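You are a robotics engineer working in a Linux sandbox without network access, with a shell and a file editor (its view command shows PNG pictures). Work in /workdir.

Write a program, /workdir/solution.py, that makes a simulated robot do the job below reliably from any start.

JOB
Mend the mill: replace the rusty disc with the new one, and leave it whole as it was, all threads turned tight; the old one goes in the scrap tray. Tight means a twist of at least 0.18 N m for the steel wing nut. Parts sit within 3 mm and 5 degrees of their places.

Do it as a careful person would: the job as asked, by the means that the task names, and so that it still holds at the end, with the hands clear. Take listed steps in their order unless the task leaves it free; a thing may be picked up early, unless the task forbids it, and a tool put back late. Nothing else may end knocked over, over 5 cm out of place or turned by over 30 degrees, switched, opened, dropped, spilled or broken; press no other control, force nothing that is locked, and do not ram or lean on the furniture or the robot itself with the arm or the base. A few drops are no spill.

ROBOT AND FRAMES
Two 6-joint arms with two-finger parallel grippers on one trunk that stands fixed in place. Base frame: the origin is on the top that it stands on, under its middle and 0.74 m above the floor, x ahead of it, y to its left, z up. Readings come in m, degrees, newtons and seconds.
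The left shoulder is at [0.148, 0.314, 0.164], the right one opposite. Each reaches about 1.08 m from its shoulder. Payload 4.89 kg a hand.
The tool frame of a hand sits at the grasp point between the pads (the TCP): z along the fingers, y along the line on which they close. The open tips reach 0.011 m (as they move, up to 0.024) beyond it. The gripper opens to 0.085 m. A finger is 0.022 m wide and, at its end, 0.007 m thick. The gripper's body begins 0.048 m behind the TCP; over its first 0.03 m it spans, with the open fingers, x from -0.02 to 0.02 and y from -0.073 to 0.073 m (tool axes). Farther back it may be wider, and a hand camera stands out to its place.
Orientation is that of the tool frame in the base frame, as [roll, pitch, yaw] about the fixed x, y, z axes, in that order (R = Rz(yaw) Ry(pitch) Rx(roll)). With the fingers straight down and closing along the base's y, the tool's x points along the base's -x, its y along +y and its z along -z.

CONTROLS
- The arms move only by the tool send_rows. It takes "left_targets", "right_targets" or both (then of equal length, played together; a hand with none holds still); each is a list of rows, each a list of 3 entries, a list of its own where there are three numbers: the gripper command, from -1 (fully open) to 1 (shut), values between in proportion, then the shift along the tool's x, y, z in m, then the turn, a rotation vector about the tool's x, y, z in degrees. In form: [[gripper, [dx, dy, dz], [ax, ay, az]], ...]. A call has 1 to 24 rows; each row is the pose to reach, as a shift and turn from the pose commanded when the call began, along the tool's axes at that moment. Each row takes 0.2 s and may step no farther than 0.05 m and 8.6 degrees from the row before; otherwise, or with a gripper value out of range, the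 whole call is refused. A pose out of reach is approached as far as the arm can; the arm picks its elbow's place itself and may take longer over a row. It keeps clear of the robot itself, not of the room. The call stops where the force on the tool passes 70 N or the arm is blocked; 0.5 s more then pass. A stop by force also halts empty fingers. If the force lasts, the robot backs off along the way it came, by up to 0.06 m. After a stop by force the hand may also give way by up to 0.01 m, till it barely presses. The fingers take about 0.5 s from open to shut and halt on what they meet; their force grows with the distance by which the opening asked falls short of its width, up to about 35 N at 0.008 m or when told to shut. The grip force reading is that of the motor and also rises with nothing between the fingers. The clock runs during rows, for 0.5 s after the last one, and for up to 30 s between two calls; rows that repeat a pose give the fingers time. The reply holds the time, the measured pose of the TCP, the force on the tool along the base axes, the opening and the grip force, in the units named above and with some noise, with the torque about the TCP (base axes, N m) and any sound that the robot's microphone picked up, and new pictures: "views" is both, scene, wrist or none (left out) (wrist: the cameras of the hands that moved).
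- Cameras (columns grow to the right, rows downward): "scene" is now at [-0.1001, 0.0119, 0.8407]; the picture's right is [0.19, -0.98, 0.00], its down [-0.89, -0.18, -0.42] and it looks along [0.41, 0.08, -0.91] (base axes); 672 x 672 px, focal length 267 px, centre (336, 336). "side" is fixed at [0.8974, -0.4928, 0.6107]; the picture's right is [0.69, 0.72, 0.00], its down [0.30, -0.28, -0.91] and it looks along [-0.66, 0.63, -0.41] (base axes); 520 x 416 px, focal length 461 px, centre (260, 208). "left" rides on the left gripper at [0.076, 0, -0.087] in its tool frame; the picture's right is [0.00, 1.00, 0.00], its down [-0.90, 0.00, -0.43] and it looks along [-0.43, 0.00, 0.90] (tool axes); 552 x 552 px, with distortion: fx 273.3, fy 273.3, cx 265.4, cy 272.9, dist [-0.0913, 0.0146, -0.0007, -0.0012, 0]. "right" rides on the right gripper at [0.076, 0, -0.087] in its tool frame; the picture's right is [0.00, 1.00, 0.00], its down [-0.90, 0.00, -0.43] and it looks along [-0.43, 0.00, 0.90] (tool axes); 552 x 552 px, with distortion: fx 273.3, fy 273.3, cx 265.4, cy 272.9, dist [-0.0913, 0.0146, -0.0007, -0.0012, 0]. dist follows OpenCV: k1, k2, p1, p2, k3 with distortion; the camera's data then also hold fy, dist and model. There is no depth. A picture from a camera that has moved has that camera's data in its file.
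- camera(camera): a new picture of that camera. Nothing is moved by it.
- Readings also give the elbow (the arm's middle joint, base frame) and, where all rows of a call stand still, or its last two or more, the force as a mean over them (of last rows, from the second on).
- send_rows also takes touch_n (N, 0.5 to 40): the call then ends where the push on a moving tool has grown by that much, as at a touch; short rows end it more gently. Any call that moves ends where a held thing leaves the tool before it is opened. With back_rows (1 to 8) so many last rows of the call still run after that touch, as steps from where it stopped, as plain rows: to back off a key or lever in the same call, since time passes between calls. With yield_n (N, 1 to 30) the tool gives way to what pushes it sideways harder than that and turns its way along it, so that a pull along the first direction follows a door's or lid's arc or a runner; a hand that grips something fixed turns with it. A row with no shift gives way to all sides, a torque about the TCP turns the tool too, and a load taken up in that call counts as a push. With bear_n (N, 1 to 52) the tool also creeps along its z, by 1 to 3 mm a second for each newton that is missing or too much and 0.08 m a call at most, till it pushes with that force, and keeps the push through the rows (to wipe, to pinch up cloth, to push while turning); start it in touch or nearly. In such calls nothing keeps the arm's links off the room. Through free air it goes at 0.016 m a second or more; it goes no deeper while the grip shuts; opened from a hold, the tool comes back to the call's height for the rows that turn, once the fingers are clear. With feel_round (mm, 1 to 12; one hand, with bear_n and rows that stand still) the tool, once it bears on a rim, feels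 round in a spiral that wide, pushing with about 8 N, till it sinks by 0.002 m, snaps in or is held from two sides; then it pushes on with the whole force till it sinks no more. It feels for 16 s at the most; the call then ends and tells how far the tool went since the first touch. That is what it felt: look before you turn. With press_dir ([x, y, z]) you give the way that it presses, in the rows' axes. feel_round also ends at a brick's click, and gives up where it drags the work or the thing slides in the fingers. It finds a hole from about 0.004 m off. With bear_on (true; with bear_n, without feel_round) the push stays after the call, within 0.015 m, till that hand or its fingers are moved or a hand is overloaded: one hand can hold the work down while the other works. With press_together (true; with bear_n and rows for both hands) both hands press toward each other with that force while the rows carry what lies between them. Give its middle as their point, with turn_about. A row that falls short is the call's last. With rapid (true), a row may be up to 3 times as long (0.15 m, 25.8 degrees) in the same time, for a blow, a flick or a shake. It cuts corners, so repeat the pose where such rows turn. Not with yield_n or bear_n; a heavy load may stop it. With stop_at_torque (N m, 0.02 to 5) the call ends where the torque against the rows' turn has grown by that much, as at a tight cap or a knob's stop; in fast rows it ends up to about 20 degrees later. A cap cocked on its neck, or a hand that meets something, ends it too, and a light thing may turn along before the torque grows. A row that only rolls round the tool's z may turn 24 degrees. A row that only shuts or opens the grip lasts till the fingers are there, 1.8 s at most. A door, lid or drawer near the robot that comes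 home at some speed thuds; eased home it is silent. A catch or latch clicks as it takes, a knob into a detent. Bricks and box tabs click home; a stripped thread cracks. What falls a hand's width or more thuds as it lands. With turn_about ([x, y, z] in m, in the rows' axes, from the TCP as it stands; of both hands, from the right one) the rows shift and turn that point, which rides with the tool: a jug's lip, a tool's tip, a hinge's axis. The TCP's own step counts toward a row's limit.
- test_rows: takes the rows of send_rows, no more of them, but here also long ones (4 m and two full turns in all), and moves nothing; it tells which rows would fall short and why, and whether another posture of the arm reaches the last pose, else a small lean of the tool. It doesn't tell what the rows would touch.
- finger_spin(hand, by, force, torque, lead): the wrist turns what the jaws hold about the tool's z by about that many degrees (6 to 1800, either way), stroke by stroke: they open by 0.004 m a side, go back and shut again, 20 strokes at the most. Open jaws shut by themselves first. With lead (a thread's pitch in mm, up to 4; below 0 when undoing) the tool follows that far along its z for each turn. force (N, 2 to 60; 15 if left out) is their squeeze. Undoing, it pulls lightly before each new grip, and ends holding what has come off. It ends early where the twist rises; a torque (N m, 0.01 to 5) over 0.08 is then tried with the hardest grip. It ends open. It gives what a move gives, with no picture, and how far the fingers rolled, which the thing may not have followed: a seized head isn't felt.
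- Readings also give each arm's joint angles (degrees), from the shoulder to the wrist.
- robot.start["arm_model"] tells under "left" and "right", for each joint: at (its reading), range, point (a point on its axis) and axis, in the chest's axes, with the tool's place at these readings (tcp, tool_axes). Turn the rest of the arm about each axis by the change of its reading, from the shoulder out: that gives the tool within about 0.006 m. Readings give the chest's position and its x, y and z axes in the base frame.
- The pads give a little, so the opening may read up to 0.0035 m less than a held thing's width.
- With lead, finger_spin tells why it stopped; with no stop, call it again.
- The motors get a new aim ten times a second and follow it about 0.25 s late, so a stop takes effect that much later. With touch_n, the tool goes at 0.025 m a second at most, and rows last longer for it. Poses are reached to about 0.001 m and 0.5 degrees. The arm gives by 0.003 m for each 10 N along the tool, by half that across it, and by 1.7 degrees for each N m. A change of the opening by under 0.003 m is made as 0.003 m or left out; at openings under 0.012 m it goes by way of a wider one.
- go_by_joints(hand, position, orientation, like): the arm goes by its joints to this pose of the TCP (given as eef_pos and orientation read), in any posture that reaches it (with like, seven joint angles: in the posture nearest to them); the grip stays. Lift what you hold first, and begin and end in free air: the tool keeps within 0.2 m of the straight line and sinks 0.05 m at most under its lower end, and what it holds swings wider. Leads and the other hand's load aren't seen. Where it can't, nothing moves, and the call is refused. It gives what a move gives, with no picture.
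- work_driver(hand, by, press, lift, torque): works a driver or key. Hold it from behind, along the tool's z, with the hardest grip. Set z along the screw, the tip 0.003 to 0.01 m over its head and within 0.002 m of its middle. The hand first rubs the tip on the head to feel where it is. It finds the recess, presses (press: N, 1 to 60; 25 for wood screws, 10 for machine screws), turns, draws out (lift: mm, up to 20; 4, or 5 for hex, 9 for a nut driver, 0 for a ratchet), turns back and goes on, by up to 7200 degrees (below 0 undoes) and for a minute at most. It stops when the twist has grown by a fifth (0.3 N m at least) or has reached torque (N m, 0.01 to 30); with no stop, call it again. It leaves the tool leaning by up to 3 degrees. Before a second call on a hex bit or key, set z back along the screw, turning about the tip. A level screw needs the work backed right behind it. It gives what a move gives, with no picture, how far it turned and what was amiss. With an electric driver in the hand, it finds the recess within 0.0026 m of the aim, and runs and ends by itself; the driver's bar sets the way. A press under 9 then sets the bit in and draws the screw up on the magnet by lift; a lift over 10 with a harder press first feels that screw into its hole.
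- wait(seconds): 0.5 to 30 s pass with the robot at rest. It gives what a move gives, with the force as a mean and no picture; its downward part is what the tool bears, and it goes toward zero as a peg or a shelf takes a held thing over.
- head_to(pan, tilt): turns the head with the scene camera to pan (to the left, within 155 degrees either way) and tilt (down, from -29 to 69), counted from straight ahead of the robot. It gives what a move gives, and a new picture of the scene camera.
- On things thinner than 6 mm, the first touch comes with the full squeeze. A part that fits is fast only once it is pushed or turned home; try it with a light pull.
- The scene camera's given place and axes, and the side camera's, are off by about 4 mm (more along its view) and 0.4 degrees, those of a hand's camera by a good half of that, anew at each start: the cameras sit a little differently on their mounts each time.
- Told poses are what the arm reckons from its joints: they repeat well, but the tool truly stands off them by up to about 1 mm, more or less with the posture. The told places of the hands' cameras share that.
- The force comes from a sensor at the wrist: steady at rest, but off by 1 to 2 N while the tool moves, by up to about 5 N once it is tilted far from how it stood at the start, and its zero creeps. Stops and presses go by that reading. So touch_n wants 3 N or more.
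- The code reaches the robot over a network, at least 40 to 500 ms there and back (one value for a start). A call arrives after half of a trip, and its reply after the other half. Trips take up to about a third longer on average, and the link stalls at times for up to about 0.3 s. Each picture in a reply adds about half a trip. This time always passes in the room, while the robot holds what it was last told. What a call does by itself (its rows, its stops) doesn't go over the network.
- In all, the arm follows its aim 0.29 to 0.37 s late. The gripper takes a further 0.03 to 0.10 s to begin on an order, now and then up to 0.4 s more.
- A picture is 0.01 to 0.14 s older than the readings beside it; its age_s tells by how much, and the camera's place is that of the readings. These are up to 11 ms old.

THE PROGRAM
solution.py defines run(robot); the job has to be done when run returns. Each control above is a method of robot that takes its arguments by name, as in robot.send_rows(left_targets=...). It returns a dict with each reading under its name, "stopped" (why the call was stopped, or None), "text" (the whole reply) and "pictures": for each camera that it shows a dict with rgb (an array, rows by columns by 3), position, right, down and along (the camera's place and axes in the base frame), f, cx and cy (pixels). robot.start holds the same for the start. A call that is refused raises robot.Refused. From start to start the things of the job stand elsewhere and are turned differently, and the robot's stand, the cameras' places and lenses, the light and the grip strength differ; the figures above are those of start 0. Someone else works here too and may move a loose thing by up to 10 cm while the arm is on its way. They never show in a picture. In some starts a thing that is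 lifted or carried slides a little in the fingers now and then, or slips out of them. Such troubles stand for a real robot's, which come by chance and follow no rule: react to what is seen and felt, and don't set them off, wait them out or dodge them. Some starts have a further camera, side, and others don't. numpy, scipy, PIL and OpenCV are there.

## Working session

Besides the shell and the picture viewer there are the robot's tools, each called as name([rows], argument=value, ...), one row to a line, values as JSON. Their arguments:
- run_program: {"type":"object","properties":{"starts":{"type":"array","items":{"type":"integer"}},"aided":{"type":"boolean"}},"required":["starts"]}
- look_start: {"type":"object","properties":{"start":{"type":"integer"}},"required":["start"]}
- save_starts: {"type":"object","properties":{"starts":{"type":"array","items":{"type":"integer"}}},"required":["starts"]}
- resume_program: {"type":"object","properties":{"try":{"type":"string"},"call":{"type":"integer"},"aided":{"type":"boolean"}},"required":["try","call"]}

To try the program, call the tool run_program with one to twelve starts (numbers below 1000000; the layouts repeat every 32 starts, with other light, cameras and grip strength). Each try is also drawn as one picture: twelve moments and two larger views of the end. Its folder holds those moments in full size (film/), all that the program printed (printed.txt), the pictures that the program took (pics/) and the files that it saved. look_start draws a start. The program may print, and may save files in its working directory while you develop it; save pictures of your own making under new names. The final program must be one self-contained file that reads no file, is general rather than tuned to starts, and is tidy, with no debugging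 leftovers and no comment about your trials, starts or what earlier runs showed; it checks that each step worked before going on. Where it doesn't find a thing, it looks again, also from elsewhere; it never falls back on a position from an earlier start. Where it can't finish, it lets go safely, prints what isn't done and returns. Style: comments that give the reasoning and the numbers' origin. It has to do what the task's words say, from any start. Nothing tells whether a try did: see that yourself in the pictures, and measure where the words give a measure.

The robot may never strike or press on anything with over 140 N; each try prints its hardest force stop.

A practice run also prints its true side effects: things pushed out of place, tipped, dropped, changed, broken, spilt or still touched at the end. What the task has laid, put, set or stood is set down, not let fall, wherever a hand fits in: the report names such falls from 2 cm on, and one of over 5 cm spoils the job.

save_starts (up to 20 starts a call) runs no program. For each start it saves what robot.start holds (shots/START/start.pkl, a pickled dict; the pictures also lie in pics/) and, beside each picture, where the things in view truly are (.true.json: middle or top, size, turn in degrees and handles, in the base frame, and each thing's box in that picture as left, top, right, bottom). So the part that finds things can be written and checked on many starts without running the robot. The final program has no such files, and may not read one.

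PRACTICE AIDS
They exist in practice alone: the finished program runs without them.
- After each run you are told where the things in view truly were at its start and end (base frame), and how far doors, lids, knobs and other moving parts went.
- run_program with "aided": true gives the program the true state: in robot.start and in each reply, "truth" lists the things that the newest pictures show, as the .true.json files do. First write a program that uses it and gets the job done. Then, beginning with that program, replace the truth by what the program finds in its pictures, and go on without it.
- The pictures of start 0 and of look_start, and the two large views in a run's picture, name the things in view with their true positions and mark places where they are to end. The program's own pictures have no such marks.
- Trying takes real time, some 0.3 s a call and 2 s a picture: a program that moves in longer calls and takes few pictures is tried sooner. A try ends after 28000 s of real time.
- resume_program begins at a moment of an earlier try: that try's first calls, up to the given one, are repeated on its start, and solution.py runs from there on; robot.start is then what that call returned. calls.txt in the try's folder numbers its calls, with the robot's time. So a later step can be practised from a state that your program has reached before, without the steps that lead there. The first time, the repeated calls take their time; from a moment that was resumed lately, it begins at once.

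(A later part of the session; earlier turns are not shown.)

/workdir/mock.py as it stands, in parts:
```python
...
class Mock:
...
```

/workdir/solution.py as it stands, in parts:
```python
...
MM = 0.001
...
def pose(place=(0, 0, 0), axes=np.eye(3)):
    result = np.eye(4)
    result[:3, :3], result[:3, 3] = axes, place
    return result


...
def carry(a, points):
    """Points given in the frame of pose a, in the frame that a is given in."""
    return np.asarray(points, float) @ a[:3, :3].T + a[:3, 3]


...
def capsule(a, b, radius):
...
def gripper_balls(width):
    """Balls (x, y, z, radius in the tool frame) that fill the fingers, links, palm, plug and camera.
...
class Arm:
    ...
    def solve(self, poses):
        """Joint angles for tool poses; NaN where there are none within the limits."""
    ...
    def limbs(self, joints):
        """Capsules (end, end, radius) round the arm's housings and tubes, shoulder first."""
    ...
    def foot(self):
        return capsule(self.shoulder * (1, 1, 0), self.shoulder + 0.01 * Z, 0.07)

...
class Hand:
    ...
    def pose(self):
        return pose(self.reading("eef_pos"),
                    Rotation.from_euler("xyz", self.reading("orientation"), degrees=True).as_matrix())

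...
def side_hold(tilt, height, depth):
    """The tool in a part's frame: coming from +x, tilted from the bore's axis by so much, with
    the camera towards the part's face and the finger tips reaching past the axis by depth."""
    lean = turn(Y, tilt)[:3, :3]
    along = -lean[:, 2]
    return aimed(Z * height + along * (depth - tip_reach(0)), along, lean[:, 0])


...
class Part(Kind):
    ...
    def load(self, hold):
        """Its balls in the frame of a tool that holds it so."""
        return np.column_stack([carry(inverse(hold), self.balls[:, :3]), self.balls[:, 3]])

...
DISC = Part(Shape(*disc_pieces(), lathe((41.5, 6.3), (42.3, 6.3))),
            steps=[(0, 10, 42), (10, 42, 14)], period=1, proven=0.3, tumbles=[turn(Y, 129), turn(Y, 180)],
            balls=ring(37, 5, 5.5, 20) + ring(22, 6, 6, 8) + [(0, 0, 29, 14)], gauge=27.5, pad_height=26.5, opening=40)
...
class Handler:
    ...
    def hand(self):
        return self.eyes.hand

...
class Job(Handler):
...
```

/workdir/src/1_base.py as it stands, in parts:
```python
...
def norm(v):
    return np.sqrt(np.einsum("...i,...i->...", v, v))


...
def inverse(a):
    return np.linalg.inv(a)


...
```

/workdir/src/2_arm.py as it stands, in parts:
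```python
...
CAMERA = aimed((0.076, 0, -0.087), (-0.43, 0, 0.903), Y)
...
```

resume_program(try="053_start371", call=246, aided=true)

```text
start 371: the program ran to its end; ended at 1171 s after 451 calls; force stops 0; side effects: nix plate is still touched; picture: runs/056_start371/film.png
truly, at the start (base frame, m): new disc middle [0.024, -0.115, 0.021], turned 107.0 degrees; mill yoke middle [0.092, 0.05, 0.124], turned 180.0 degrees; steel wing nut middle [0.066, -0.01, 0.125], turned 177.0 degrees; steel wing nut middle [0.066, 0.11, 0.125], turned 177.0 degrees; rusty disc middle [0.108, 0.05, 0.124], turned 0.0 degrees; nix scrap top [0.066, 0.153, 0.004], turned -81.0 degrees; leaflet middle [0.372, 0.379, 0.133], turned -97.0 degrees
truly, at the end (base frame, m): new disc middle [0.074, 0.05, 0.186], turned 12.0 degrees; mill yoke middle [0.053, 0.05, 0.124], turned -180.0 degrees; steel wing nut middle [-0.005, -0.2, 0.01], turned 180.0 degrees; steel wing nut middle [-0.005, -0.14, 0.01], turned -15.0 degrees; rusty disc middle [0.07, 0.152, 0.025], turned 120.0 degrees; nix scrap top [0.066, 0.153, 0.004], turned -81.0 degrees; scrap tray middle [0.066, 0.153, 0.015], turned -81.0 degrees; hand mill crank middle [0.315, 0.049, 0.053], turned to 0.0 degrees (shut 0.0, open 360.0)
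truly, parts that move: hand mill crank turns from 0 (shut) to 360 (open) degrees: 0 at the start, 0 to 0 on the way, 0 at the end
[-180.0, -57.0, -126.2] w 0.0268 F [1.2, -0.4, -2.2] [(128, [0.224, -0.239, 0.034], array([ 8.1,  0.7, 11.8]))] hold tilt 131
(2, {}, False) 1088.4 tcp [ 243.1 -214.1   44.5] [179.9, -57.1, -126.2] w 0.0268 F [0.8, -0.6, -2.4] [(128, [0.234, -0.226, 0.044], array([ 7.7,  0.3, 12.8]))] hold tilt 131
(39, {}, False) 1107.9 tcp [ -14.5 -289.5   68. ] [-180.0, 71.7, 179.7] w 0.0268 F [0.0, -0.7, -1.8] [(1, [-0.006, -0.291, 0.057], array([ 7.8, -1.5, 11.5]))] hold tilt 2
(10, {'touch_n': 5}, False) 1110.7 tcp [ -14.8 -289.8   39.4] [-180.0, 71.7, 179.8] w 0.0268 F [0.1, -0.7, -1.5] [(1, [-0.006, -0.291, 0.028], array([ 8.1, -1.2, 11.9]))] hold tilt 2
(33, {'touch_n': 3.5}, True) 1113.6 tcp [ -15.2 -289.3   32.6] [-180.0, 71.7, 179.7] w 0.0268 F [-0.1, -0.7, -1.9] [(0, [-0.006, -0.29, 0.021], array([ 8.1, -0.7, 12.4]))] hold tilt 2
(3, {}, False) 1140.0 tcp [ -19.5 -293.4   40.7] [-178.9, 73.8, -164.3] w 0.0273 F [-0.7, -0.4, -3.2] [(0, [-0.006, -0.29, 0.031], array([ 5.4, -0.1, 16.1]))] hold tilt 0
(2, {}, False) 1141.2 tcp [ -19.7 -293.2   60.5] [-179.6, 74.0, -164.9] w 0.0273 F [-0.6, -0.3, -3.1] [(0, [-0.006, -0.29, 0.05], array([ 6.2, -0.4, 16.4]))] hold tilt 0
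(51, {}, False) 1157.1 tcp [ 64.   57.1 197.8] [154.8, -14.6, 6.5] w 0.026 F [1.9, -0.2, -1.7] [(82, [0.073, 0.051, 0.184], array([ 4.5, -0.2, 17. ]))] hold tilt 90
(1, {}, False) 1158.1 tcp [ 64.8  55.8 199.1] [155.5, -14.6, 6.4] w 0.026 F [1.9, -0.5, -1.9] [(81, [0.074, 0.05, 0.185], array([ 4.7, -0.4, 17.2]))] hold tilt 90
(12, {'touch_n': 6}, False) 1161.3 tcp [ 65.2  55.6 139.1] [155.5, -14.6, 6.4] w 0.026 F [2.3, -0.3, -1.4] [(81, [0.074, 0.049, 0.125], array([ 4.2,  0.4, 17.4]))] hold tilt 90
(26, {'touch_n': 6}, True) 1163.4 tcp [ 70.2  56.3 140.6] [155.6, -14.7, 6.5] w 0.026 F [1.3, 1.3, -0.2] [(82, [0.079, 0.05, 0.127], array([ 4.3,  0.3, 16.8]))] hold tilt 90
(3, {'bear_n': 8, 'feel_round': 4, 'press_dir': [0.9612617159258329, 1.792938905179374e-17, 0.2756373615483267]}, True) 1166.9 tcp [ 83.7  57.3 140.8] [155.5, -13.7, 6.0] w 0.0255 F [-0.4, 0.0, -3.1] [(82, [0.092, 0.051, 0.127], array([ 4.1,  0.2, 16.8]))] hold tilt 89
(7, {}, False) 1169.2 tcp [ 65.5  57.3 140.5] [155.4, -13.6, 5.9] w 0.0255 F [2.7, -0.6, -2.0] [(82, [0.074, 0.051, 0.127], array([ 4.4,  0.3, 16.6]))] hold tilt 89
(4, {}, False) 1170.9 tcp [ 65.1  56.2 199.7] [155.1, -14.4, 6.0] w 0.0255 F [2.4, -0.5, -2.3] [(83, [0.074, 0.05, 0.186], array([ 4.5, -0. , 16.9]))] hold tilt 90
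Trouble: the new disc doesn't go on.
False
```

```bash
cd /workdir && cp old/final_053.py solution.py; cut -c1-215 runs/056_start371/printed.txt | sed 's/array//; s/, / /g; s/  */ /g' | head -120
```

```text
begin 492.0 tcp [ -20. -295. 65.4] [178.4 73.9 162.6] w 0.026 F [-0.9 -0.9 -3.4] [(76 [-0.009 -0.299 0.057] ([ 4.8 -0.9 13.5]))] hold tilt 0
(3 {} False) 495.5 tcp [ -19.1 -289.2 66.2] [179.9 74.1 179.8] w 0.026 F [-1.1 -1.2 -2.7] [(76 [-0.008 -0.29 0.057] ([ 5.8 -0.8 13.2]))] hold tilt 0
(1 {} False) 496.5 tcp [ -21. -289.6 65.8] [179.9 74.0 179.3] w 0.026 F [-0.8 -1.4 -2.9] [(76 [-0.009 -0.29 0.057] ([ 5.2 -0.3 14. ]))] hold tilt 0
(10 {'touch_n': 5} True) 498.4 tcp [ -20.2 -289.4 54.3] [179.8 73.9 179.3] w 0.026 F [-0.6 -0.8 -2.6] [(76 [-0.009 -0.29 0.046] ([ 4.9 -0.5 13.1]))] hold tilt 0
(1 {} False) 499.5 tcp [ -19.7 -289.6 65.5] [179.9 74.0 179.3] w 0.026 F [-0.4 -0.8 -3.0] [(76 [-0.009 -0.29 0.057] ([ 5.2 -0.3 12.6]))] hold tilt 0
Trouble: the new disc wasn't felt to stand.
(3 {} False) 502.6 tcp [ -19.4 -285.2 77.7] [179.6 74.1 164.4] w 0.026 F [-0.1 -1.5 -3.3] [(76 [-0.009 -0.289 0.069] ([ 5.3 -1. 13. ]))] hold tilt 0
(14 {'touch_n': 5} True) 505.4 tcp [ -19.2 -286.2 54.3] [179.7 74.1 164.6] w 0.026 F [-0.5 -1.4 -2.0] [(76 [-0.009 -0.29 0.046] ([ 5. -1. 12.7]))] hold tilt 0
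(3 {} False) 535.3 tcp [ 23.9 -278.4 48.7] [180.0 29.8 102.7] w 0.026 F [1.6 -0.6 -3.0] [(1 [0.025 -0.284 0.031] ([ 3.8 -0.2 18.2]))] hold tilt 44
(2 {} False) 536.5 tcp [ 22.3 -268.8 65.5] [180.0 29.8 102.7] w 0.026 F [1.7 -0.7 -2.6] [(1 [0.023 -0.274 0.048] ([ 4.2 -0.5 17.8]))] hold tilt 44
(8 {} False) 540.3 tcp [ -9.6 -287.2 73.9] [-179.9 29.8 149.6] w 0.026 F [1.7 -0.3 -2.8] [(1 [-0.005 -0.29 0.056] ([ 4.2 -0.1 18.2]))] hold tilt 44
(10 {'touch_n': 5} False) 543.1 tcp [ -9.4 -287.2 45. ] [-179.9 29.8 149.5] w 0.026 F [1.2 -0.6 -1.9] [(1 [-0.005 -0.291 0.027] ([ 4. -1. 18.5]))] hold tilt 44
(33 {'touch_n': 3.5} True) 545.7 tcp [ -9.3 -287.3 39.4] [-179.9 29.8 149.6] w 0.026 F [1.3 -0.3 -2.2] [(1 [-0.005 -0.291 0.021] ([ 4.3 -1. 18.7]))] hold tilt 44
(3 {} False) 566.2 tcp [ -18.7 -284.6 40.3] [178.6 73.9 163.5] w 0.0275 F [-0.5 -1.5 -2.9] [(0 [-0.004 -0.289 0.031] ([ 4.7 -0.5 17.3]))] hold tilt 0
(2 {} False) 567.4 tcp [ -18.5 -284.8 60.5] [178.6 74.0 163.5] w 0.0275 F [0.0 -1.5 -2.9] [(0 [-0.004 -0.289 0.051] ([ 5. -0.3 17.1]))] hold tilt 0
(50 {} False) 584.6 tcp [ 64. 56.5 200.6] [155.5 -14.4 6.3] w 0.0275 F [1.4 -1.1 -2.2] [(92 [0.073 0.05 0.186] ([ 4.3 0.1 17.8]))] hold tilt 90
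(1 {} False) 585.7 tcp [ 65.3 56. 199.1] [155.1 -14.6 6.4] w 0.0275 F [1.3 -0.5 -2.2] [(92 [0.074 0.05 0.185] ([ 4.2 -0.3 17.1]))] hold tilt 90
(12 {'touch_n': 6} True) 587.4 tcp [ 65.3 56.1 184.8] [155.2 -14.6 6.3] w 0.0275 F [1.7 -0.4 -2.6] [(92 [0.074 0.05 0.171] ([ 4.2 -0.1 16.9]))] hold tilt 90
(1 {} False) 588.5 tcp [ 65.2 56. 184.7] [155.1 -14.6 6.4] w 0.0275 F [1.7 -0.3 -2.6] [(92 [0.074 0.049 0.171] ([ 4.3 0.8 17.2]))] hold tilt 90
(1 {} False) 589.5 tcp [ 65.4 55.2 198.9] [155.1 -14.6 6.4] w 0.0275 F [1.6 -0.9 -2.8] [(92 [0.074 0.049 0.185] ([ 4.1 -0. 17. ]))] hold tilt 90
Trouble: the new disc met something on its way in.
Trouble: a part slipped out of the fingers.
(3 {} False) 636.0 tcp [ 61.5 -255.8 35.8] [180.0 -56.8 -135.3] w 0.026 F [0.5 -0.5 -3.0] [(128 [0.045 -0.271 0.032] ([ 9.1 0.8 20.8]))] hold tilt 131
(2 {} False) 637.2 tcp [ 73.5 -244.1 47.3] [179.9 -57.1 -135.2] w 0.026 F [0.6 -0.4 -2.6] [(128 [0.057 -0.259 0.043] ([ 8.5 1. 21. ]))] hold tilt 131
(33 {} False) 652.5 tcp [ -20.8 -284. 70.7] [-178.7 72.0 165.9] w 0.026 F [-2.5 3.7 1.3] [(44 [-0.003 -0.29 0.059] ([ 5.3 -1. 21.5]))] hold tilt 2
(1 {} False) 653.6 tcp [ -20.8 -284.9 70.2] [178.7 71.9 163.6] w 0.026 F [-3.1 6.2 2.9] [(44 [-0.003 -0.29 0.059] ([ 4.9 -0.3 21.1]))] hold tilt 2
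(10 {'touch_n': 5} True) 655.8 tcp [ -20.9 -284. 55.7] [178.6 71.5 163.3] w 0.026 F [-0.7 0.8 -2.7] [(43 [-0.004 -0.289 0.044] ([ 5.5 -0.4 20.4]))] hold tilt 3
(1 {} False) 656.8 tcp [ -20.8 -284. 70.2] [178.6 71.4 163.3] w 0.0255 F [-1.7 0.7 -4.2] [(43 [-0.003 -0.289 0.059] ([ 4.7 -0.2 21.1]))] hold tilt 3
Trouble: the new disc wasn't felt to stand.
(47 {} False) 678.6 tcp [ 166.7 -180.8 112.7] [-179.4 52.1 -29.8] w 0.0255 F [-0.6 1.2 -3.9] [(24 [0.155 -0.174 0.096] ([ 4.9 0.1 20.9]))] hold tilt 22
(1 {} False) 679.8 tcp [ 167.7 -182.1 111.5] [-179.5 52.2 -29.8] w 0.0255 F [-0.9 1.9 -3.7] [(24 [0.156 -0.175 0.095] ([ 4.7 -0.2 20.9]))] hold tilt 22
(18 {'touch_n': 5} False) 684.2 tcp [ 167.6 -182. 57.8] [-179.5 52.2 -29.8] w 0.0255 F [-1.2 1.4 -3.0] [(24 [0.155 -0.175 0.041] ([ 4.4 0.4 21.7]))] hold tilt 22
(33 {'touch_n': 3.5} True) 686.6 tcp [ 167.3 -181.6 53. ] [-179.5 52.2 -29.8] w 0.0255 F [-1.1 1.5 -3.3] [(24 [0.155 -0.174 0.036] ([ 4.6 -0.3 21.8]))] hold tilt 22
(3 {} False) 718.0 tcp [ 152.8 -170.7 49. ] [-179.8 30.1 12.5] w 0.026 F [0.4 0.7 -2.9] [(0 [0.147 -0.172 0.031] ([ 3.9 0.1 18.6]))] hold tilt 44
(2 {} False) 719.2 tcp [ 163. -168.7 66. ] [-179.8 30.1 12.5] w 0.026 F [0.6 0.8 -3.5] [(0 [0.157 -0.17 0.048] ([ 3.7 0. 18.7]))] hold tilt 44
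(40 {} False) 731.7 tcp [ -6.5 -285. 73.8] [-179.8 30.1 104.6] w 0.026 F [1.8 -0.2 -1.9] [(0 [-0.006 -0.291 0.056] ([ 3.8 -1. 18.4]))] hold tilt 44
(10 {'touch_n': 5} False) 734.5 tcp [ -6.2 -284.4 44.8] [-179.7 30.1 104.7] w 0.026 F [1.8 -0.6 -1.7] [(0 [-0.006 -0.291 0.027] ([ 3.4 -1.4 18.6]))] hold tilt 44
(33 {'touch_n': 3.5} True) 737.3 tcp [ -6.5 -285. 39.4] [-179.7 30.1 104.6] w 0.026 F [1.9 -0.7 -2.0] [(0 [-0.006 -0.291 0.021] ([ 4.1 -0.9 18.9]))] hold tilt 44
(3 {} False) 764.4 tcp [ -19.8 -289.6 40.1] [-179.6 73.9 -179.9] w 0.0275 F [-0.3 -0.7 -2.8] [(0 [-0.005 -0.29 0.03] ([ 5.6 -0.3 17. ]))] hold tilt 0
(2 {} False) 765.7 tcp [ -19.5 -289.7 60.6] [-179.7 73.9 180.0] w 0.0275 F [-0.8 -0.9 -2.5] [(0 [-0.005 -0.29 0.05] ([ 6.2 -0.2 16.9]))] hold tilt 0
(51 {} False) 782.9 tcp [ 65.7 55.8 198.5] [155.1 -14.4 6.2] w 0.026 F [1.7 -1.1 -1.6] [(50 [0.076 0.044 0.173] ([ 2.3 0.3 29.8]))] hold tilt 90
(1 {} False) 783.9 tcp [ 64.7 57.1 199.1] [155.2 -14.4 6.2] w 0.026 F [2.0 -0.7 -1.7] [(50 [0.075 0.045 0.173] ([ 2.2 0.4 30.5]))] hold tilt 90
(12 {'touch_n': 6} True) 786.4 tcp [ 64.4 56.8 166.5] [155.4 -14.7 6.6] w 0.026 F [1.3 -0.3 -2.3] [(50 [0.075 0.045 0.141] ([ 2.4 0.5 29.9]))] hold tilt 90
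(1 {} False) 787.5 tcp [ 64.4 56.8 166.5] [155.4 -14.7 6.6] w 0.026 F [1.4 -0.3 -2.4] [(50 [0.075 0.045 0.141] ([ 2.4 0.5 29.9]))] hold tilt 90
(3 {} False) 788.9 tcp [ 64.7 56.1 199.2] [155.4 -14.7 6.6] w 0.026 F [1.4 -0.7 -2.1] [(50 [0.075 0.044 0.173] ([ 1.9 0.5 30.6]))] hold tilt 90
Trouble: the new disc met something on its way in.
(48 {} False) 804.3 tcp [ -20. -288.1 91.5] [-177.7 74.4 -177.8] w 0.0293 F [-1.4 1.4 6.3] [(35 [0.008 -0.291 0.085] ([-1.2 -2.8 28.7]))] hold tilt 1
(1 {} False) 805.4 tcp [ -20.4 -288.4 91.1] [179.8 74.1 179.7] w 0.0293 F [-1.4 5.5 6.7] [(36 [0.007 -0.291 0.085] ([-1.6 -2.6 28. ]))] hold tilt 0
(18 {'touch_n': 5} True) 806.9 tcp [ -21.7 -286.7 85.7] [-179.8 74.3 179.9] w 0.0288 F [-1.1 1.2 1.2] [(36 [0.007 -0.29 0.083] ([-5.2 -3.2 28.4]))] hold tilt 0
(1 {} False) 808.0 tcp [ -22.2 -286.5 91.5] [-179.4 74.1 -180.0] w 0.0229 F [-3.1 3.7 3.7] [(16 [0.011 -0.289 0.088] ([-5.7 -2.2 32.9]))] hold tilt 0
Trouble: the new disc wasn't felt to stand.
(3 {} False) 810.7 tcp [ -36.8 -300.1 91.2] [-178.6 74.3 -163.9] w 0.0205 F [-5.2 4.8 1.9] [(16 [-0.002 -0.293 0.088] ([-6.5 -2. 35. ]))] hold tilt 0
(1 {} False) 811.8 tcp [ -36.3 -301. 91.9] [-179.2 74.0 -164.3] w 0.0205 F [-8.5 11.2 8.8] [(15 [-0.001 -0.294 0.089] ([-7.1 -2.3 35.3]))] hold tilt 0
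(18 {'touch_n': 5} True) 813.0 tcp [ -37.1 -301.2 91.2] [-177.5 74.2 -162.6] w 0.02 F [-2.9 0.5 -0.4] [(16 [-0.002 -0.294 0.088] ([-6.6 -2.1 35.3]))] hold tilt 1
(1 {} False) 814.1 tcp [ -37.1 -301.2 91.3] [-177.3 74.2 -162.4] w 0.0196 F [-2.8 -0.8 0.6] [(15 [-0.002 -0.294 0.088] ([-6.5 -2.1 35.3]))] hold tilt 1
Trouble: the new disc wasn't felt to stand.
Trouble: a part slipped out of the fingers.
(3 {} False) 882.2 tcp [ -0.8 -244.9 49.8] [179.9 30.1 137.2] w 0.0273 F [1.4 -0.6 -2.6] [(0 [0.003 -0.249 0.031] ([ 4.6 -0.5 19.1]))] hold tilt 44
(2 {} False) 883.4 tcp [ -8.2 -238.2 66.5] [179.9 30.1 137.3] w 0.0273 F [2.1 -0.5 -2.6] [(0 [-0.004 -0.242 0.047] ([ 4.9 0. 19.7]))] hold tilt 44
(6 {} False) 886.7 tcp [ -9.1 -286.5 74.3] [179.8 30.3 149.5] w 0.0273 F [1.8 0.1 -2.1] [(0 [-0.005 -0.29 0.055] ([ 5.2 -1. 19.3]))] hold tilt 44
(10 {'touch_n': 5} False) 889.6 tcp [ -9.2 -286.6 45.5] [179.8 30.2 149.5] w 0.0273 F [1.7 0.0 -1.7] [(0 [-0.005 -0.29 0.026] ([ 5.2 -0.9 19.5]))] hold tilt 44
(33 {'touch_n': 3.5} True) 892.1 tcp [ -9.2 -286.9 40. ] [179.8 30.2 149.5] w 0.0273 F [1.7 -0.3 -2.2] [(0 [-0.005 -0.29 0.021] ([ 5.1 -0.6 19. ]))] hold tilt 44
(3 {} False) 909.0 tcp [ -18.8 -293.1 40.6] [-179.9 74.1 -165.3] w 0.0273 F [-0.6 -0.1 -3.1] [(0 [-0.004 -0.29 0.031] ([ 5.1 -0.7 17.2]))] hold tilt 0
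(2 {} False) 910.3 tcp [ -18.7 -293.3 60.9] [-180.0 74.1 -165.3] w 0.0273 F [-1.4 -0.1 -2.8] [(0 [-0.004 -0.29 0.051] ([ 5.4 -0.5 17.2]))] hold tilt 0
(51 {} False) 928.1 tcp [ 64.2 55.9 199.5] [155.3 -14.6 6.5] w 0.026 F [2.2 -0.3 -1.5] [(80 [0.073 0.049 0.185] ([ 4.1 0.4 17.9]))] hold tilt 90
(1 {} False) 929.1 tcp [ 65.1 56.7 200. ] [155.0 -14.7 6.1] w 0.026 F [2.0 -0.6 -1.8] [(80 [0.074 0.05 0.186] ([ 4.3 0.3 17.4]))] hold tilt 90
(12 {'touch_n': 6} False) 932.4 tcp [ 65.6 56.2 139.2] [154.9 -14.7 6.1] w 0.026 F [1.8 -0.4 -1.5] [(80 [0.074 0.049 0.125] ([ 3.7 0.6 17.6]))] hold tilt 90
(26 {'touch_n': 6} True) 933.9 tcp [ 66.2 56.4 139.8] [155.0 -14.7 6.1] w 0.026 F [1.3 0.0 -2.0] [(80 [0.075 0.05 0.126] ([ 4.3 0.1 17. ]))] hold tilt 90
(3 {'bear_n': 8 'feel_round': 4 'press_dir': [0.9612617159258331 -8.84064399791742e-17 0.2756373615483268]} True) 938.7 tcp [ 81.9 57.8 141.6] [155.5 -14.4 6.1] w 0.026 F [-0.1 0.8 -2.5] [(79 [0.09 0.05
(6 {} False) 940.8 tcp [ 64.6 57.9 141.6] [155.4 -14.3 6.1] w 0.026 F [2.5 -0.4 -2.0] [(79 [0.073 0.051 0.128] ([ 4. 0.8 16.9]))] hold tilt 90
(4 {} False) 942.4 tcp [ 64.8 56.4 199.6] [155.1 -14.5 6.2] w 0.026 F [2.3 -0.5 -2.4] [(80 [0.074 0.05 0.185] ([ 4.5 -0.2 17.8]))] hold tilt 90
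Trouble: the new disc doesn't go on.
(41 {} False) 959.2 tcp [ -23. -306.4 96.4] [-176.8 74.3 -177.1] w 0.026 F [-6.2 10.6 16.8] [(14 [-0.008 -0.307 0.09] ([ 2.1 -0.5 16.2]))] hold tilt 1
(1 {} False) 960.2 tcp [ -22.9 -304.5 95.8] [-175.4 75.1 -175.4] w 0.0264 F [-11.3 25.3 44.1] [(16 [-0.009 -0.305 0.091] ([ 1.1 -0.4 14.7]))] hold tilt 2
(18 {'touch_n': 5} True) 961.4 tcp [ -23.5 -303.2 97.2] [-174.2 75.3 -174.1] w 0.026 F [-1.4 3.7 4.6] [(16 [-0.009 -0.304 0.092] ([ 1.4 -0.7 15.3]))] hold tilt 2
(1 {} False) 962.5 tcp [ -23.5 -302.9 97.2] [-174.5 75.3 -174.2] w 0.026 F [-1.5 4.2 4.7] [(16 [-0.009 -0.304 0.092] ([ 1.4 -1.1 15.3]))] hold tilt 2
Trouble: the new disc wasn't felt to stand.
(7 {} False) 966.7 tcp [ -36.1 -277.5 95.1] [-178.3 75.5 151.9] w 0.026 F [0.0 -1.6 -2.0] [(16 [-0.024 -0.285 0.09] ([ 1.4 -0.5 15.1]))] hold tilt 2
(1 {} False) 967.7 tcp [ -32.8 -281.4 91. ] [-179.9 74.3 149.9] w 0.026 F [0.6 -1.2 -1.6] [(15 [-0.02 -0.289 0.086] ([ 0.8 -0.1 15.7]))] hold tilt 0
(18 {'touch_n': 5} False) 972.2 tcp [ -32.6 -281.7 36.6] [-179.9 74.3 149.9] w 0.026 F [0.9 -1.5 -1.4] [(15 [-0.021 -0.29 0.031] ([ 1.5 -1.3 15.2]))] hold tilt 0
(33 {'touch_n': 3.5} True) 973.6 tcp [ -32.4 -281.7 36.2] [-179.9 74.3 149.8] w 0.026 F [0.8 -1.3 -1.2] [(14 [-0.02 -0.29 0.031] ([ 1. -0.9 15.7]))] hold tilt 0
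(3 {} False) 1010.0 tcp [ -31.3 -291.9 40.4] [-178.9 74.2 -163.7] w 0.026 F [-0.8 -0.8 -3.0] [(0 [-0.017 -0.289 0.031] ([ 5.1 -0.9 16.6]))] hold tilt 0
(2 {} False) 1011.3 tcp [ -31.1 -292.2 60.4] [-178.9 74.2 -163.7] w 0.026 F [-0.7 -0.2 -3.2] [(0 [-0.017 -0.289 0.051] ([ 5.1 -0.6 16.5]))] hold tilt 0
Trouble: a part slipped out of the fingers.
(2 {} False) 1059.6 tcp [ 77. -251.9 80.2] [137.0 22.8 3.9] w 0.0079 F [2.0 -0.9 -2.4] [(129 [0.058 -0.278 0.033] ([ -0.8 -17.1 54.6]))] hold tilt 56
(2 {} False) 1060.9 tcp [ 81.6 -238. 93.2] [137.0 22.8 3.9] w 0.0079 F [1.9 -1.2 -2.3] [(129 [0.063 -0.264 0.046] ([ -0.4 -17. 54.4]))] hold tilt 56
(12 {} False) 1065.7 tcp [ 257.2 -243.9 105.1] [137.0 22.9 -56.3] w 0.0079 F [0.0 1.0 -2.8] [(129 [0.225 -0.24 0.058] ([ -1.1 -17.2 54.5]))] hold tilt 56
(10 {'touch_n': 5} False) 1068.5 tcp [ 256.5 -243.5 76.3] [137.0 22.9 -56.3] w 0.0079 F [0.5 0.9 -2.6] [(129 [0.224 -0.24 0.03] ([ -1.3 -16.3 54.3]))] hold tilt 56
(33 {'touch_n': 3.5} True) 1071.2 tcp [ 256.7 -242.8 70.8] [137.0 22.9 -56.3] w 0.0079 F [0.3 0.6 -2.7] [(129 [0.225 -0.239 0.024] ([ -0.9 -17.2 54. ]))] hold tilt 56
(2 {} False) 1087.2 tcp [ 233. -227.9 33.6] [-180.0 -57.0 -126.2] w 0.0268 F [1.2 -0.4 -2.2] [(128 [0.224 -0.239 0.034] ([ 8.1 0.7 11.8]))] hold tilt 131
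(2 {} False) 1088.4 tcp [ 243.1 -214.1 44.5] [179.9 -57.1 -126.2] w 0.0268 F [0.8 -0.6 -2.4] [(128 [0.234 -0.226 0.044] ([ 7.7 0.3 12.8]))] hold tilt 131
(39 {} False) 1107.9 tcp [ -14.5 -289.5 68. ] [-180.0 71.7 179.7] w 0.0268 F [0.0 -0.7 -1.8] [(1 [-0.006 -0.291 0.057] ([ 7.8 -1.5 11.5]))] hold tilt 2
(10 {'touch_n': 5} False) 1110.7 tcp [ -14.8 -289.8 39.4] [-180.0 71.7 179.8] w 0.0268 F [0.1 -0.7 -1.5] [(1 [-0.006 -0.291 0.028] ([ 8.1 -1.2 11.9]))] hold tilt 2
(33 {'touch_n': 3.5} True) 1113.6 tcp [ -15.2 -289.3 32.6] [-180.0 71.7 179.7] w 0.0268 F [-0.1 -0.7 -1.9] [(0 [-0.006 -0.29 0.021] ([ 8.1 -0.7 12.4]))] hold tilt 2
(3 {} False) 1140.0 tcp [ -19.5 -293.4 40.7] [-178.9 73.8 -164.3] w 0.0273 F [-0.7 -0.4 -3.2] [(0 [-0.006 -0.29 0.031] ([ 5.4 -0.1 16.1]))] hold tilt 0
(2 {} False) 1141.2 tcp [ -19.7 -293.2 60.5] [-179.6 74.0 -164.9] w 0.0273 F [-0.6 -0.3 -3.1] [(0 [-0.006 -0.29 0.05] ([ 6.2 -0.4 16.4]))] hold tilt 0
(51 {} False) 1157.1 tcp [ 64. 57.1 197.8] [154.8 -14.6 6.5] w 0.026 F [1.9 -0.2 -1.7] [(82 [0.073 0.051 0.184] ([ 4.5 -0.2 17. ]))] hold tilt 90
(1 {} False) 1158.1 tcp [ 64.8 55.8 199.1] [155.5 -14.6 6.4] w 0.026 F [1.9 -0.5 -1.9] [(81 [0.074 0.05 0.185] ([ 4.7 -0.4 17.2]))] hold tilt 90
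(12 {'touch_n': 6} False) 1161.3 tcp [ 65.2 55.6 139.1] [155.5 -14.6 6.4] w 0.026 F [2.3 -0.3 -1.4] [(81 [0.074 0.049 0.125] ([ 4.2 0.4 17.4]))] hold tilt 90
(26 {'touch_n': 6} True) 1163.4 tcp [ 70.2 56.3 140.6] [155.6 -14.7 6.5] w 0.026 F [1.3 1.3 -0.2] [(82 [0.079 0.05 0.127] ([ 4.3 0.3 16.8]))] hold tilt 90
(3 {'bear_n': 8 'feel_round': 4 'press_dir': [0.9612617159258329 1.792938905179374e-17 0.2756373615483267]} True) 1166.9 tcp [ 83.7 57.3 140.8] [155.5 -13.7 6.0] w 0.0255 F [-0.4 0.0 -3.1] [(82 [0.092 0
(7 {} False) 1169.2 tcp [ 65.5 57.3 140.5] [155.4 -13.6 5.9] w 0.0255 F [2.7 -0.6 -2.0] [(82 [0.074 0.051 0.127] ([ 4.4 0.3 16.6]))] hold tilt 89
(4 {} False) 1170.9 tcp [ 65.1 56.2 199.7] [155.1 -14.4 6.0] w 0.0255 F [2.4 -0.5 -2.3] [(83 [0.074 0.05 0.186] ([ 4.5 -0. 16.9]))] hold tilt 90
Trouble: the new disc doesn't go on.
False
```

```bash
cd /workdir; cat > c371.py <<'EOF'
from h import *
m=mock.Mock(19,globals());job=Job(m);hand=job.link.hands['right'];arm=hand.arm
print('shoulder',arm.shoulder)
hold=side_hold(74,.0265,.009);load=DISC.load(hold)
for p,o in [((-22.9,-304.5,95.8),(-175.4,75.1,-175.4)),((-20.4,-288.4,91.1),(179.8,74.1,179.7)),((-20.8,-284.9,70.2),(178.7,71.9,163.6)),((-19.5,-289.7,60.6),(-179.7,73.9,180)),((-32.8,-281.4,91),(-179.9,74.3,149.9)),((-19.1,-285.2,77.6),(-179.9,74.4,165.1))]:
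    T=pose(np.array(p)*MM,Rotation.from_euler('xyz',o,degrees=True).as_matrix());q=arm.solve([T])[0];limbs,_=arm.limbs(q)
    print(p,'q',q.round())
    for tag,B in(('load',load),('grip',gripper_balls(.026))):
        P=carry(T,B[:,:3]);print('  ',tag,[int(1e3*(s(P)-B[:,3]).min()) for s in [arm.foot()]+[capsule(a[0],b[0],r) for a,b,r in limbs[:4]]])
    print('   housing',[(x[0]*1e3).round() for x in limbs[0][:2]],'elbow',(limbs[1][1][0]*1e3).round(),'wrist',(limbs[5][0][0]*1e3).round(),(limbs[6][0][0]*1e3).round())
EOF
python3 c371.py; ls runs/056_start371/film; grep -n -E "^[0-9]+ (959|960|961|805|653)\." runs/056_start371/calls.txt; ls runs/056_start371/pics | grep -c png; grep -n -E "refused|FAIL" runs/056_start371/log.txt | cut -c1-200 | head -40
```

```text
shoulder [ 0.06 -0.42  0.16]
(-22.9, -304.5, 95.8) q [136.   9. 139.  78. 132. 165.]
   load [21, 77, 145, 418, 163]
   grip [42, 73, 108, 363, 53]
   housing [array([  33., -449.,  164.]), array([ -47., -532.,  164.])] elbow [ -83. -474.  584.] wrist [-227. -332.  271.] [-276. -304.  163.]
(-20.4, -288.4, 91.1) q [134.   9. 139.  81. 134. 164.]
   load [35, 92, 159, 425, 159]
   grip [54, 83, 118, 368, 49]
   housing [array([  31., -448.,  164.]), array([ -51., -528.,  164.])] elbow [ -87. -466.  583.] wrist [-222. -321.  268.] [-272. -288.  163.]
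(-20.8, -284.9, 70.2) q [125.  14. 136.  83. 127. 166.]
   load [36, 103, 158, 435, 171]
   grip [56, 99, 129, 372, 61]
   housing [array([  28., -443.,  164.]), array([ -66., -510.,  164.])] elbow [-110. -419.  577.] wrist [-216. -263.  256.] [-261. -220.  152.]
(-19.5, -289.7, 60.6) q [134.  15. 140.  87. 134. 164.]
   load [33, 111, 173, 443, 159]
   grip [52, 94, 127, 378, 49]
   housing [array([  31., -448.,  164.]), array([ -52., -527.,  164.])] elbow [-113. -438.  575.] wrist [-220. -322.  239.] [-271. -288.  133.]
(-32.8, -281.4, 91) q [119.  15. 130.  73. 120. 171.]
   load [41, 87, 134, 409, 187]
   grip [66, 90, 134, 356, 72]
   housing [array([  25., -439.,  164.]), array([ -76., -495.,  164.])] elbow [-115. -389.  574.] wrist [-216. -197.  271.] [-251. -155.  162.]
(-19.1, -285.2, 77.6) q [126.  14. 136.  80. 128. 168.]
   load [34, 96, 154, 425, 170]
   grip [55, 95, 127, 367, 61]
   housing [array([  28., -443.,  164.]), array([ -66., -510.,  164.])] elbow [-113. -415.  576.] wrist [-221. -258.  256.] [-263. -220.  148.]
00_462s.png
01_515s.png
02_543s.png
03_604s.png
04_673s.png
05_709s.png
06_786s.png
07_832s.png
08_927s.png
09_1030s.png
10_1085s.png
11_1171s.png
360:360 653.6 s send_rows
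361:361 653.7 s camera
446:446 805.4 s send_rows
447:447 805.4 s camera
555:555 959.2 s send_rows
556:556 959.3 s camera
557:557 960.2 s send_rows
558:558 960.3 s camera
559:559 961.4 s send_rows
560:560 961.5 s camera
118
20:FAIL Trouble('the new disc met something on its way in') #80 589.5 put_on < fit_disc < step < logged N[74,49,185]/92 y[57,50,124]/93 n[-5,-200,10]/0 n[-5,-140,10]/0 R[70,152,25]/0
31:FAIL Trouble("the new disc wasn't felt to stand") #119 656.8 set_down < carry_off < transfer < ready < put_on < fit_disc < step < logged N[-3,-289,59]/43 y[57,50,124]/93 n[-5,-200,10]/0 n[-5,-140,1
48:FAIL Trouble('the new disc met something on its way in') #194 788.9 put_on < fit_disc < step < logged N[75,44,173]/50 y[54,51,124]/92 n[-5,-200,10]/0 n[-5,-140,10]/0 R[70,152,25]/0
74:FAIL Trouble("the new disc doesn't go on") #305 942.4 put_on < fit_disc < step < logged N[74,50,185]/80 y[53,50,124]/93 n[-5,-200,10]/0 n[-5,-140,10]/0 R[70,152,25]/0
87:FAIL Slip('a part slipped out of the fingers') #355 1022.0 check_load < send < sent < travel < travel < put_on < fit_disc < step < logged N[61,-282,32]/114 y[53,50,124]/93 n[-5,-200,10]/0 n[-5,-140
90:    refused #368 [  35.6 -246.1   46.6] choices right hand would fall short: row 9 (row 9: the arm would meet the robot's body; short by 0.009 m and 14.0 degrees; anoth
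91:    refused #369 [  35.6 -246.1   46.6] choices right hand would fall short: row 9 (row 9: the arm would meet the robot's body; short by 0.009 m and 14.0 degrees; anoth
92:    refused #370 [  35.6 -246.1   46.6] choices right hand would fall short: row 9 (row 9: the arm would meet the robot's body; short by 0.009 m and 14.0 degrees; anoth
112:FAIL Trouble("the new disc doesn't go on") #451 1170.9 put_on < fit_disc < step < logged N[74,50,186]/83 y[53,50,124]/93 n[-5,-200,10]/0 n[-5,-140,10]/0 R[70,152,25]/0
```

View /workdir/runs/056_start371/film.png

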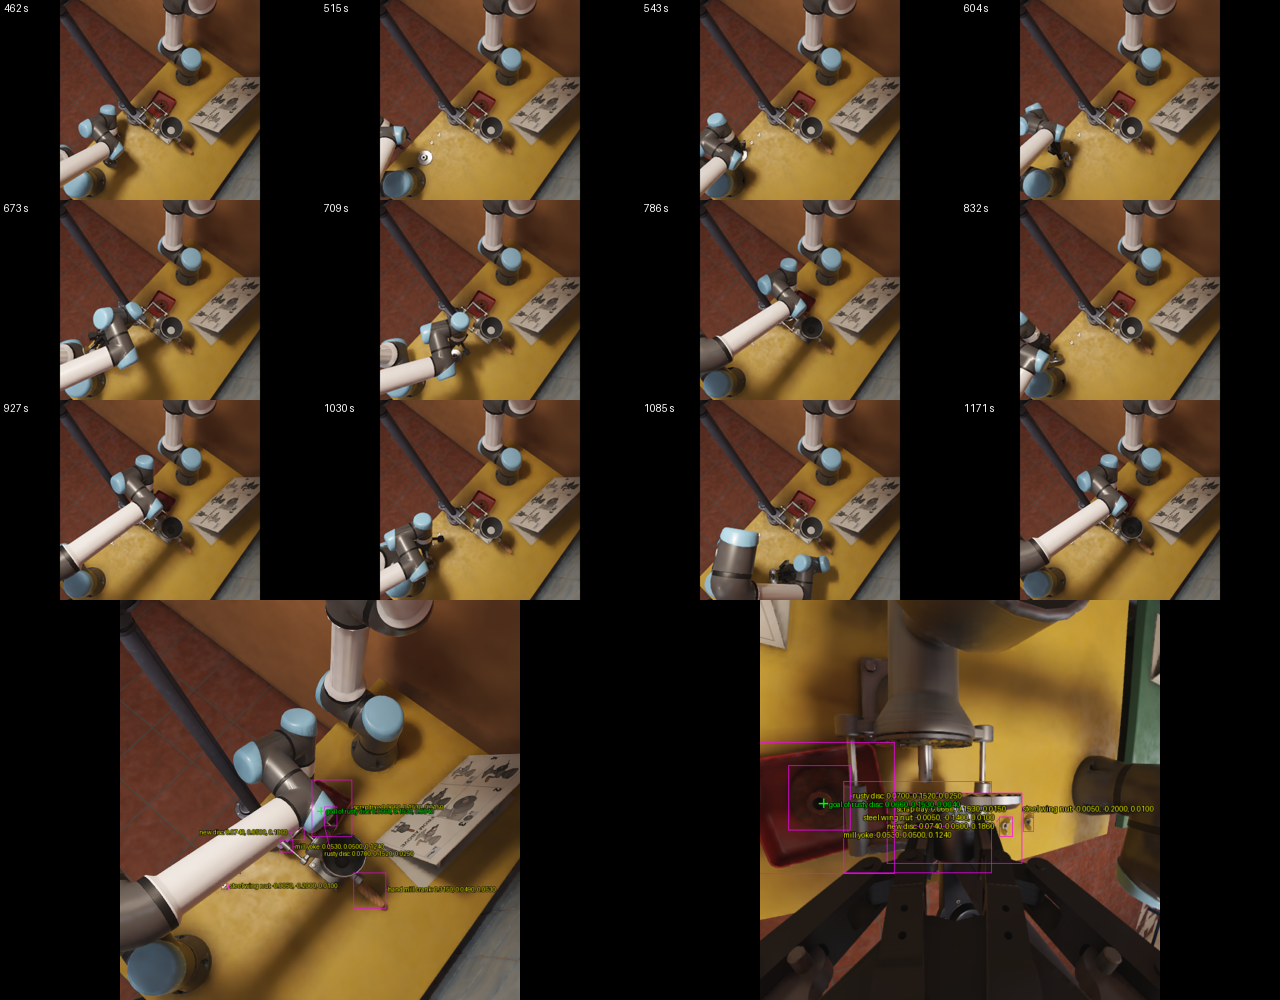

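```bash
cd /workdir && cat > c372.py <<'EOF'
from h import *
import json,cv2
fs=sorted(glob.glob('runs/056_start371/pics/*_right.json'),key=lambda f:int(f.split('/')[-1].split('_')[0]));P=[]
for f in fs:
    p=json.load(open(f));T=pose(p['position'],np.column_stack([p[k] for k in('right','down','along')]))@inverse(CAMERA);P.append(T[:3,3]*1e3)
out=[]
for p in [(-23,-306.4,96.4),(-22.9,-304.5,95.8),(-20,-288.1,91.5),(-20.8,-284.9,70.2),(-19.5,-289.7,60.6),(-20.4,-295,65.4)]:
    i=int(np.argmin(norm(np.array(P)-p)));print(fs[i],P[i]);im=cv2.imread(fs[i][:-4]+'png');im=np.uint8(255*(im/255)**.6);out.append(im)
cv2.imwrite('/tmp/s.png',np.vstack([np.hstack(out[:3]),np.hstack(out[3:])]))
EOF
python3 c372.py; sed -n '/^def plan/,$p' src/2_arm.py | head -3; grep -n -E "^    #" runs/056_start371/log.txt | cut -c1-220 | head -40
```

```text
runs/056_start371/pics/609_right.json [ -22.85 -306.56   96.97]
runs/056_start371/pics/611_right.json [ -22.84 -304.62   96.59]
runs/056_start371/pics/497_right.json [ -20.31 -288.58   91.85]
runs/056_start371/pics/407_right.json [ -20.64 -285.02   70.93]
runs/056_start371/pics/476_right.json [ -19.31 -289.74   61.14]
runs/056_start371/pics/288_right.json [ -19.81 -295.1    66.1 ]
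def plan(arm, start, goal, room, seed=0, toll=None):
    """A list of postures from start to goal that keeps clear, or None.

3:    #8 498.4 stopped in row 6: touch  [ -20.2 -289.4   54.3] [-0.6, -0.8, -2.6] 0.026
6:    #16 505.4 stopped in row 10: touch  [ -19.2 -286.2   54.3] [-0.5, -1.4, -2.0] 0.026
14:    #49 545.7 stopped in row 9: touch  [  -9.3 -287.3   39.4] [1.3, -0.3, -2.2] 0.026
19:    #75 587.4 stopped in row 5: touch  [ 65.3  56.1 184.8] [1.7, -0.4, -2.6] 0.0275
23:    #84 603.8 stopped in row 13: the held thing left the tool  [  12.1 -284.4   85.7] [1.1, -1.0, 0.8] 0.0
30:    #116 655.8 stopped in row 7: touch  [ -20.9 -284.    55.7] [-0.7, 0.8, -2.7] 0.026
34:    #129 686.6 stopped in row 8: touch  [ 167.3 -181.6   53. ] [-1.1, 1.5, -3.3] 0.0255
42:    #162 737.3 stopped in row 10: touch  [  -6.5 -285.    39.4] [1.9, -0.7, -2.0] 0.026
47:    #189 786.4 stopped in row 9: touch  [ 64.4  56.8 166.5] [1.3, -0.3, -2.3] 0.026
51:    #202 806.9 stopped in row 4: touch  [ -21.7 -286.7   85.7] [-1.1, 1.2, 1.2] 0.0288
54:    #212 813.0 stopped in row 3: touch  [ -37.1 -301.2   91.2] [-2.9, 0.5, -0.4] 0.02
57:    #218 816.2 stopped in row 1: the held thing left the tool  [ -36.5 -300.3   91.4] [-1.4, -0.3, 0.8] 0.0
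66:    #271 892.1 stopped in row 9: touch  [  -9.2 -286.9   40. ] [1.7, -0.3, -2.2] 0.0273
71:    #298 933.9 stopped in row 4: touch  [ 66.2  56.4 139.8] [1.3, 0.0, -2.0] 0.026
73:    #300 938.7 stopped in row 3: it sank and bears again, or is held from two sides  [ 81.9  57.8 141.6] [-0.1, 0.8, -2.5] 0.026
77:    #313 961.4 stopped in row 2: touch  [ -23.5 -303.2   97.2] [-1.4, 3.7, 4.6] 0.026
80:    #325 973.6 stopped in row 4: touch  [ -32.4 -281.7   36.2] [0.8, -1.3, -1.2] 0.026
86:    #354 1021.1 stopped in row 20: the held thing left the tool  [  42.2 -265.3   90. ] [0.2, -0.2, 2.5] 0.0
97:    #388 1071.2 stopped in row 10: touch  [ 256.7 -242.8   70.8] [0.3, 0.6, -2.7] 0.0079
104:    #414 1113.6 stopped in row 11: touch  [ -15.2 -289.3   32.6] [-0.1, -0.7, -1.9] 0.0268
109:    #444 1163.4 stopped in row 7: touch  [ 70.2  56.3 140.6] [1.3, 1.3, -0.2] 0.026
111:    #446 1166.9 stopped in row 3: it sank and bears again, or is held from two sides  [ 83.7  57.3 140.8] [-0.4, 0.0, -3.1] 0.0255
```

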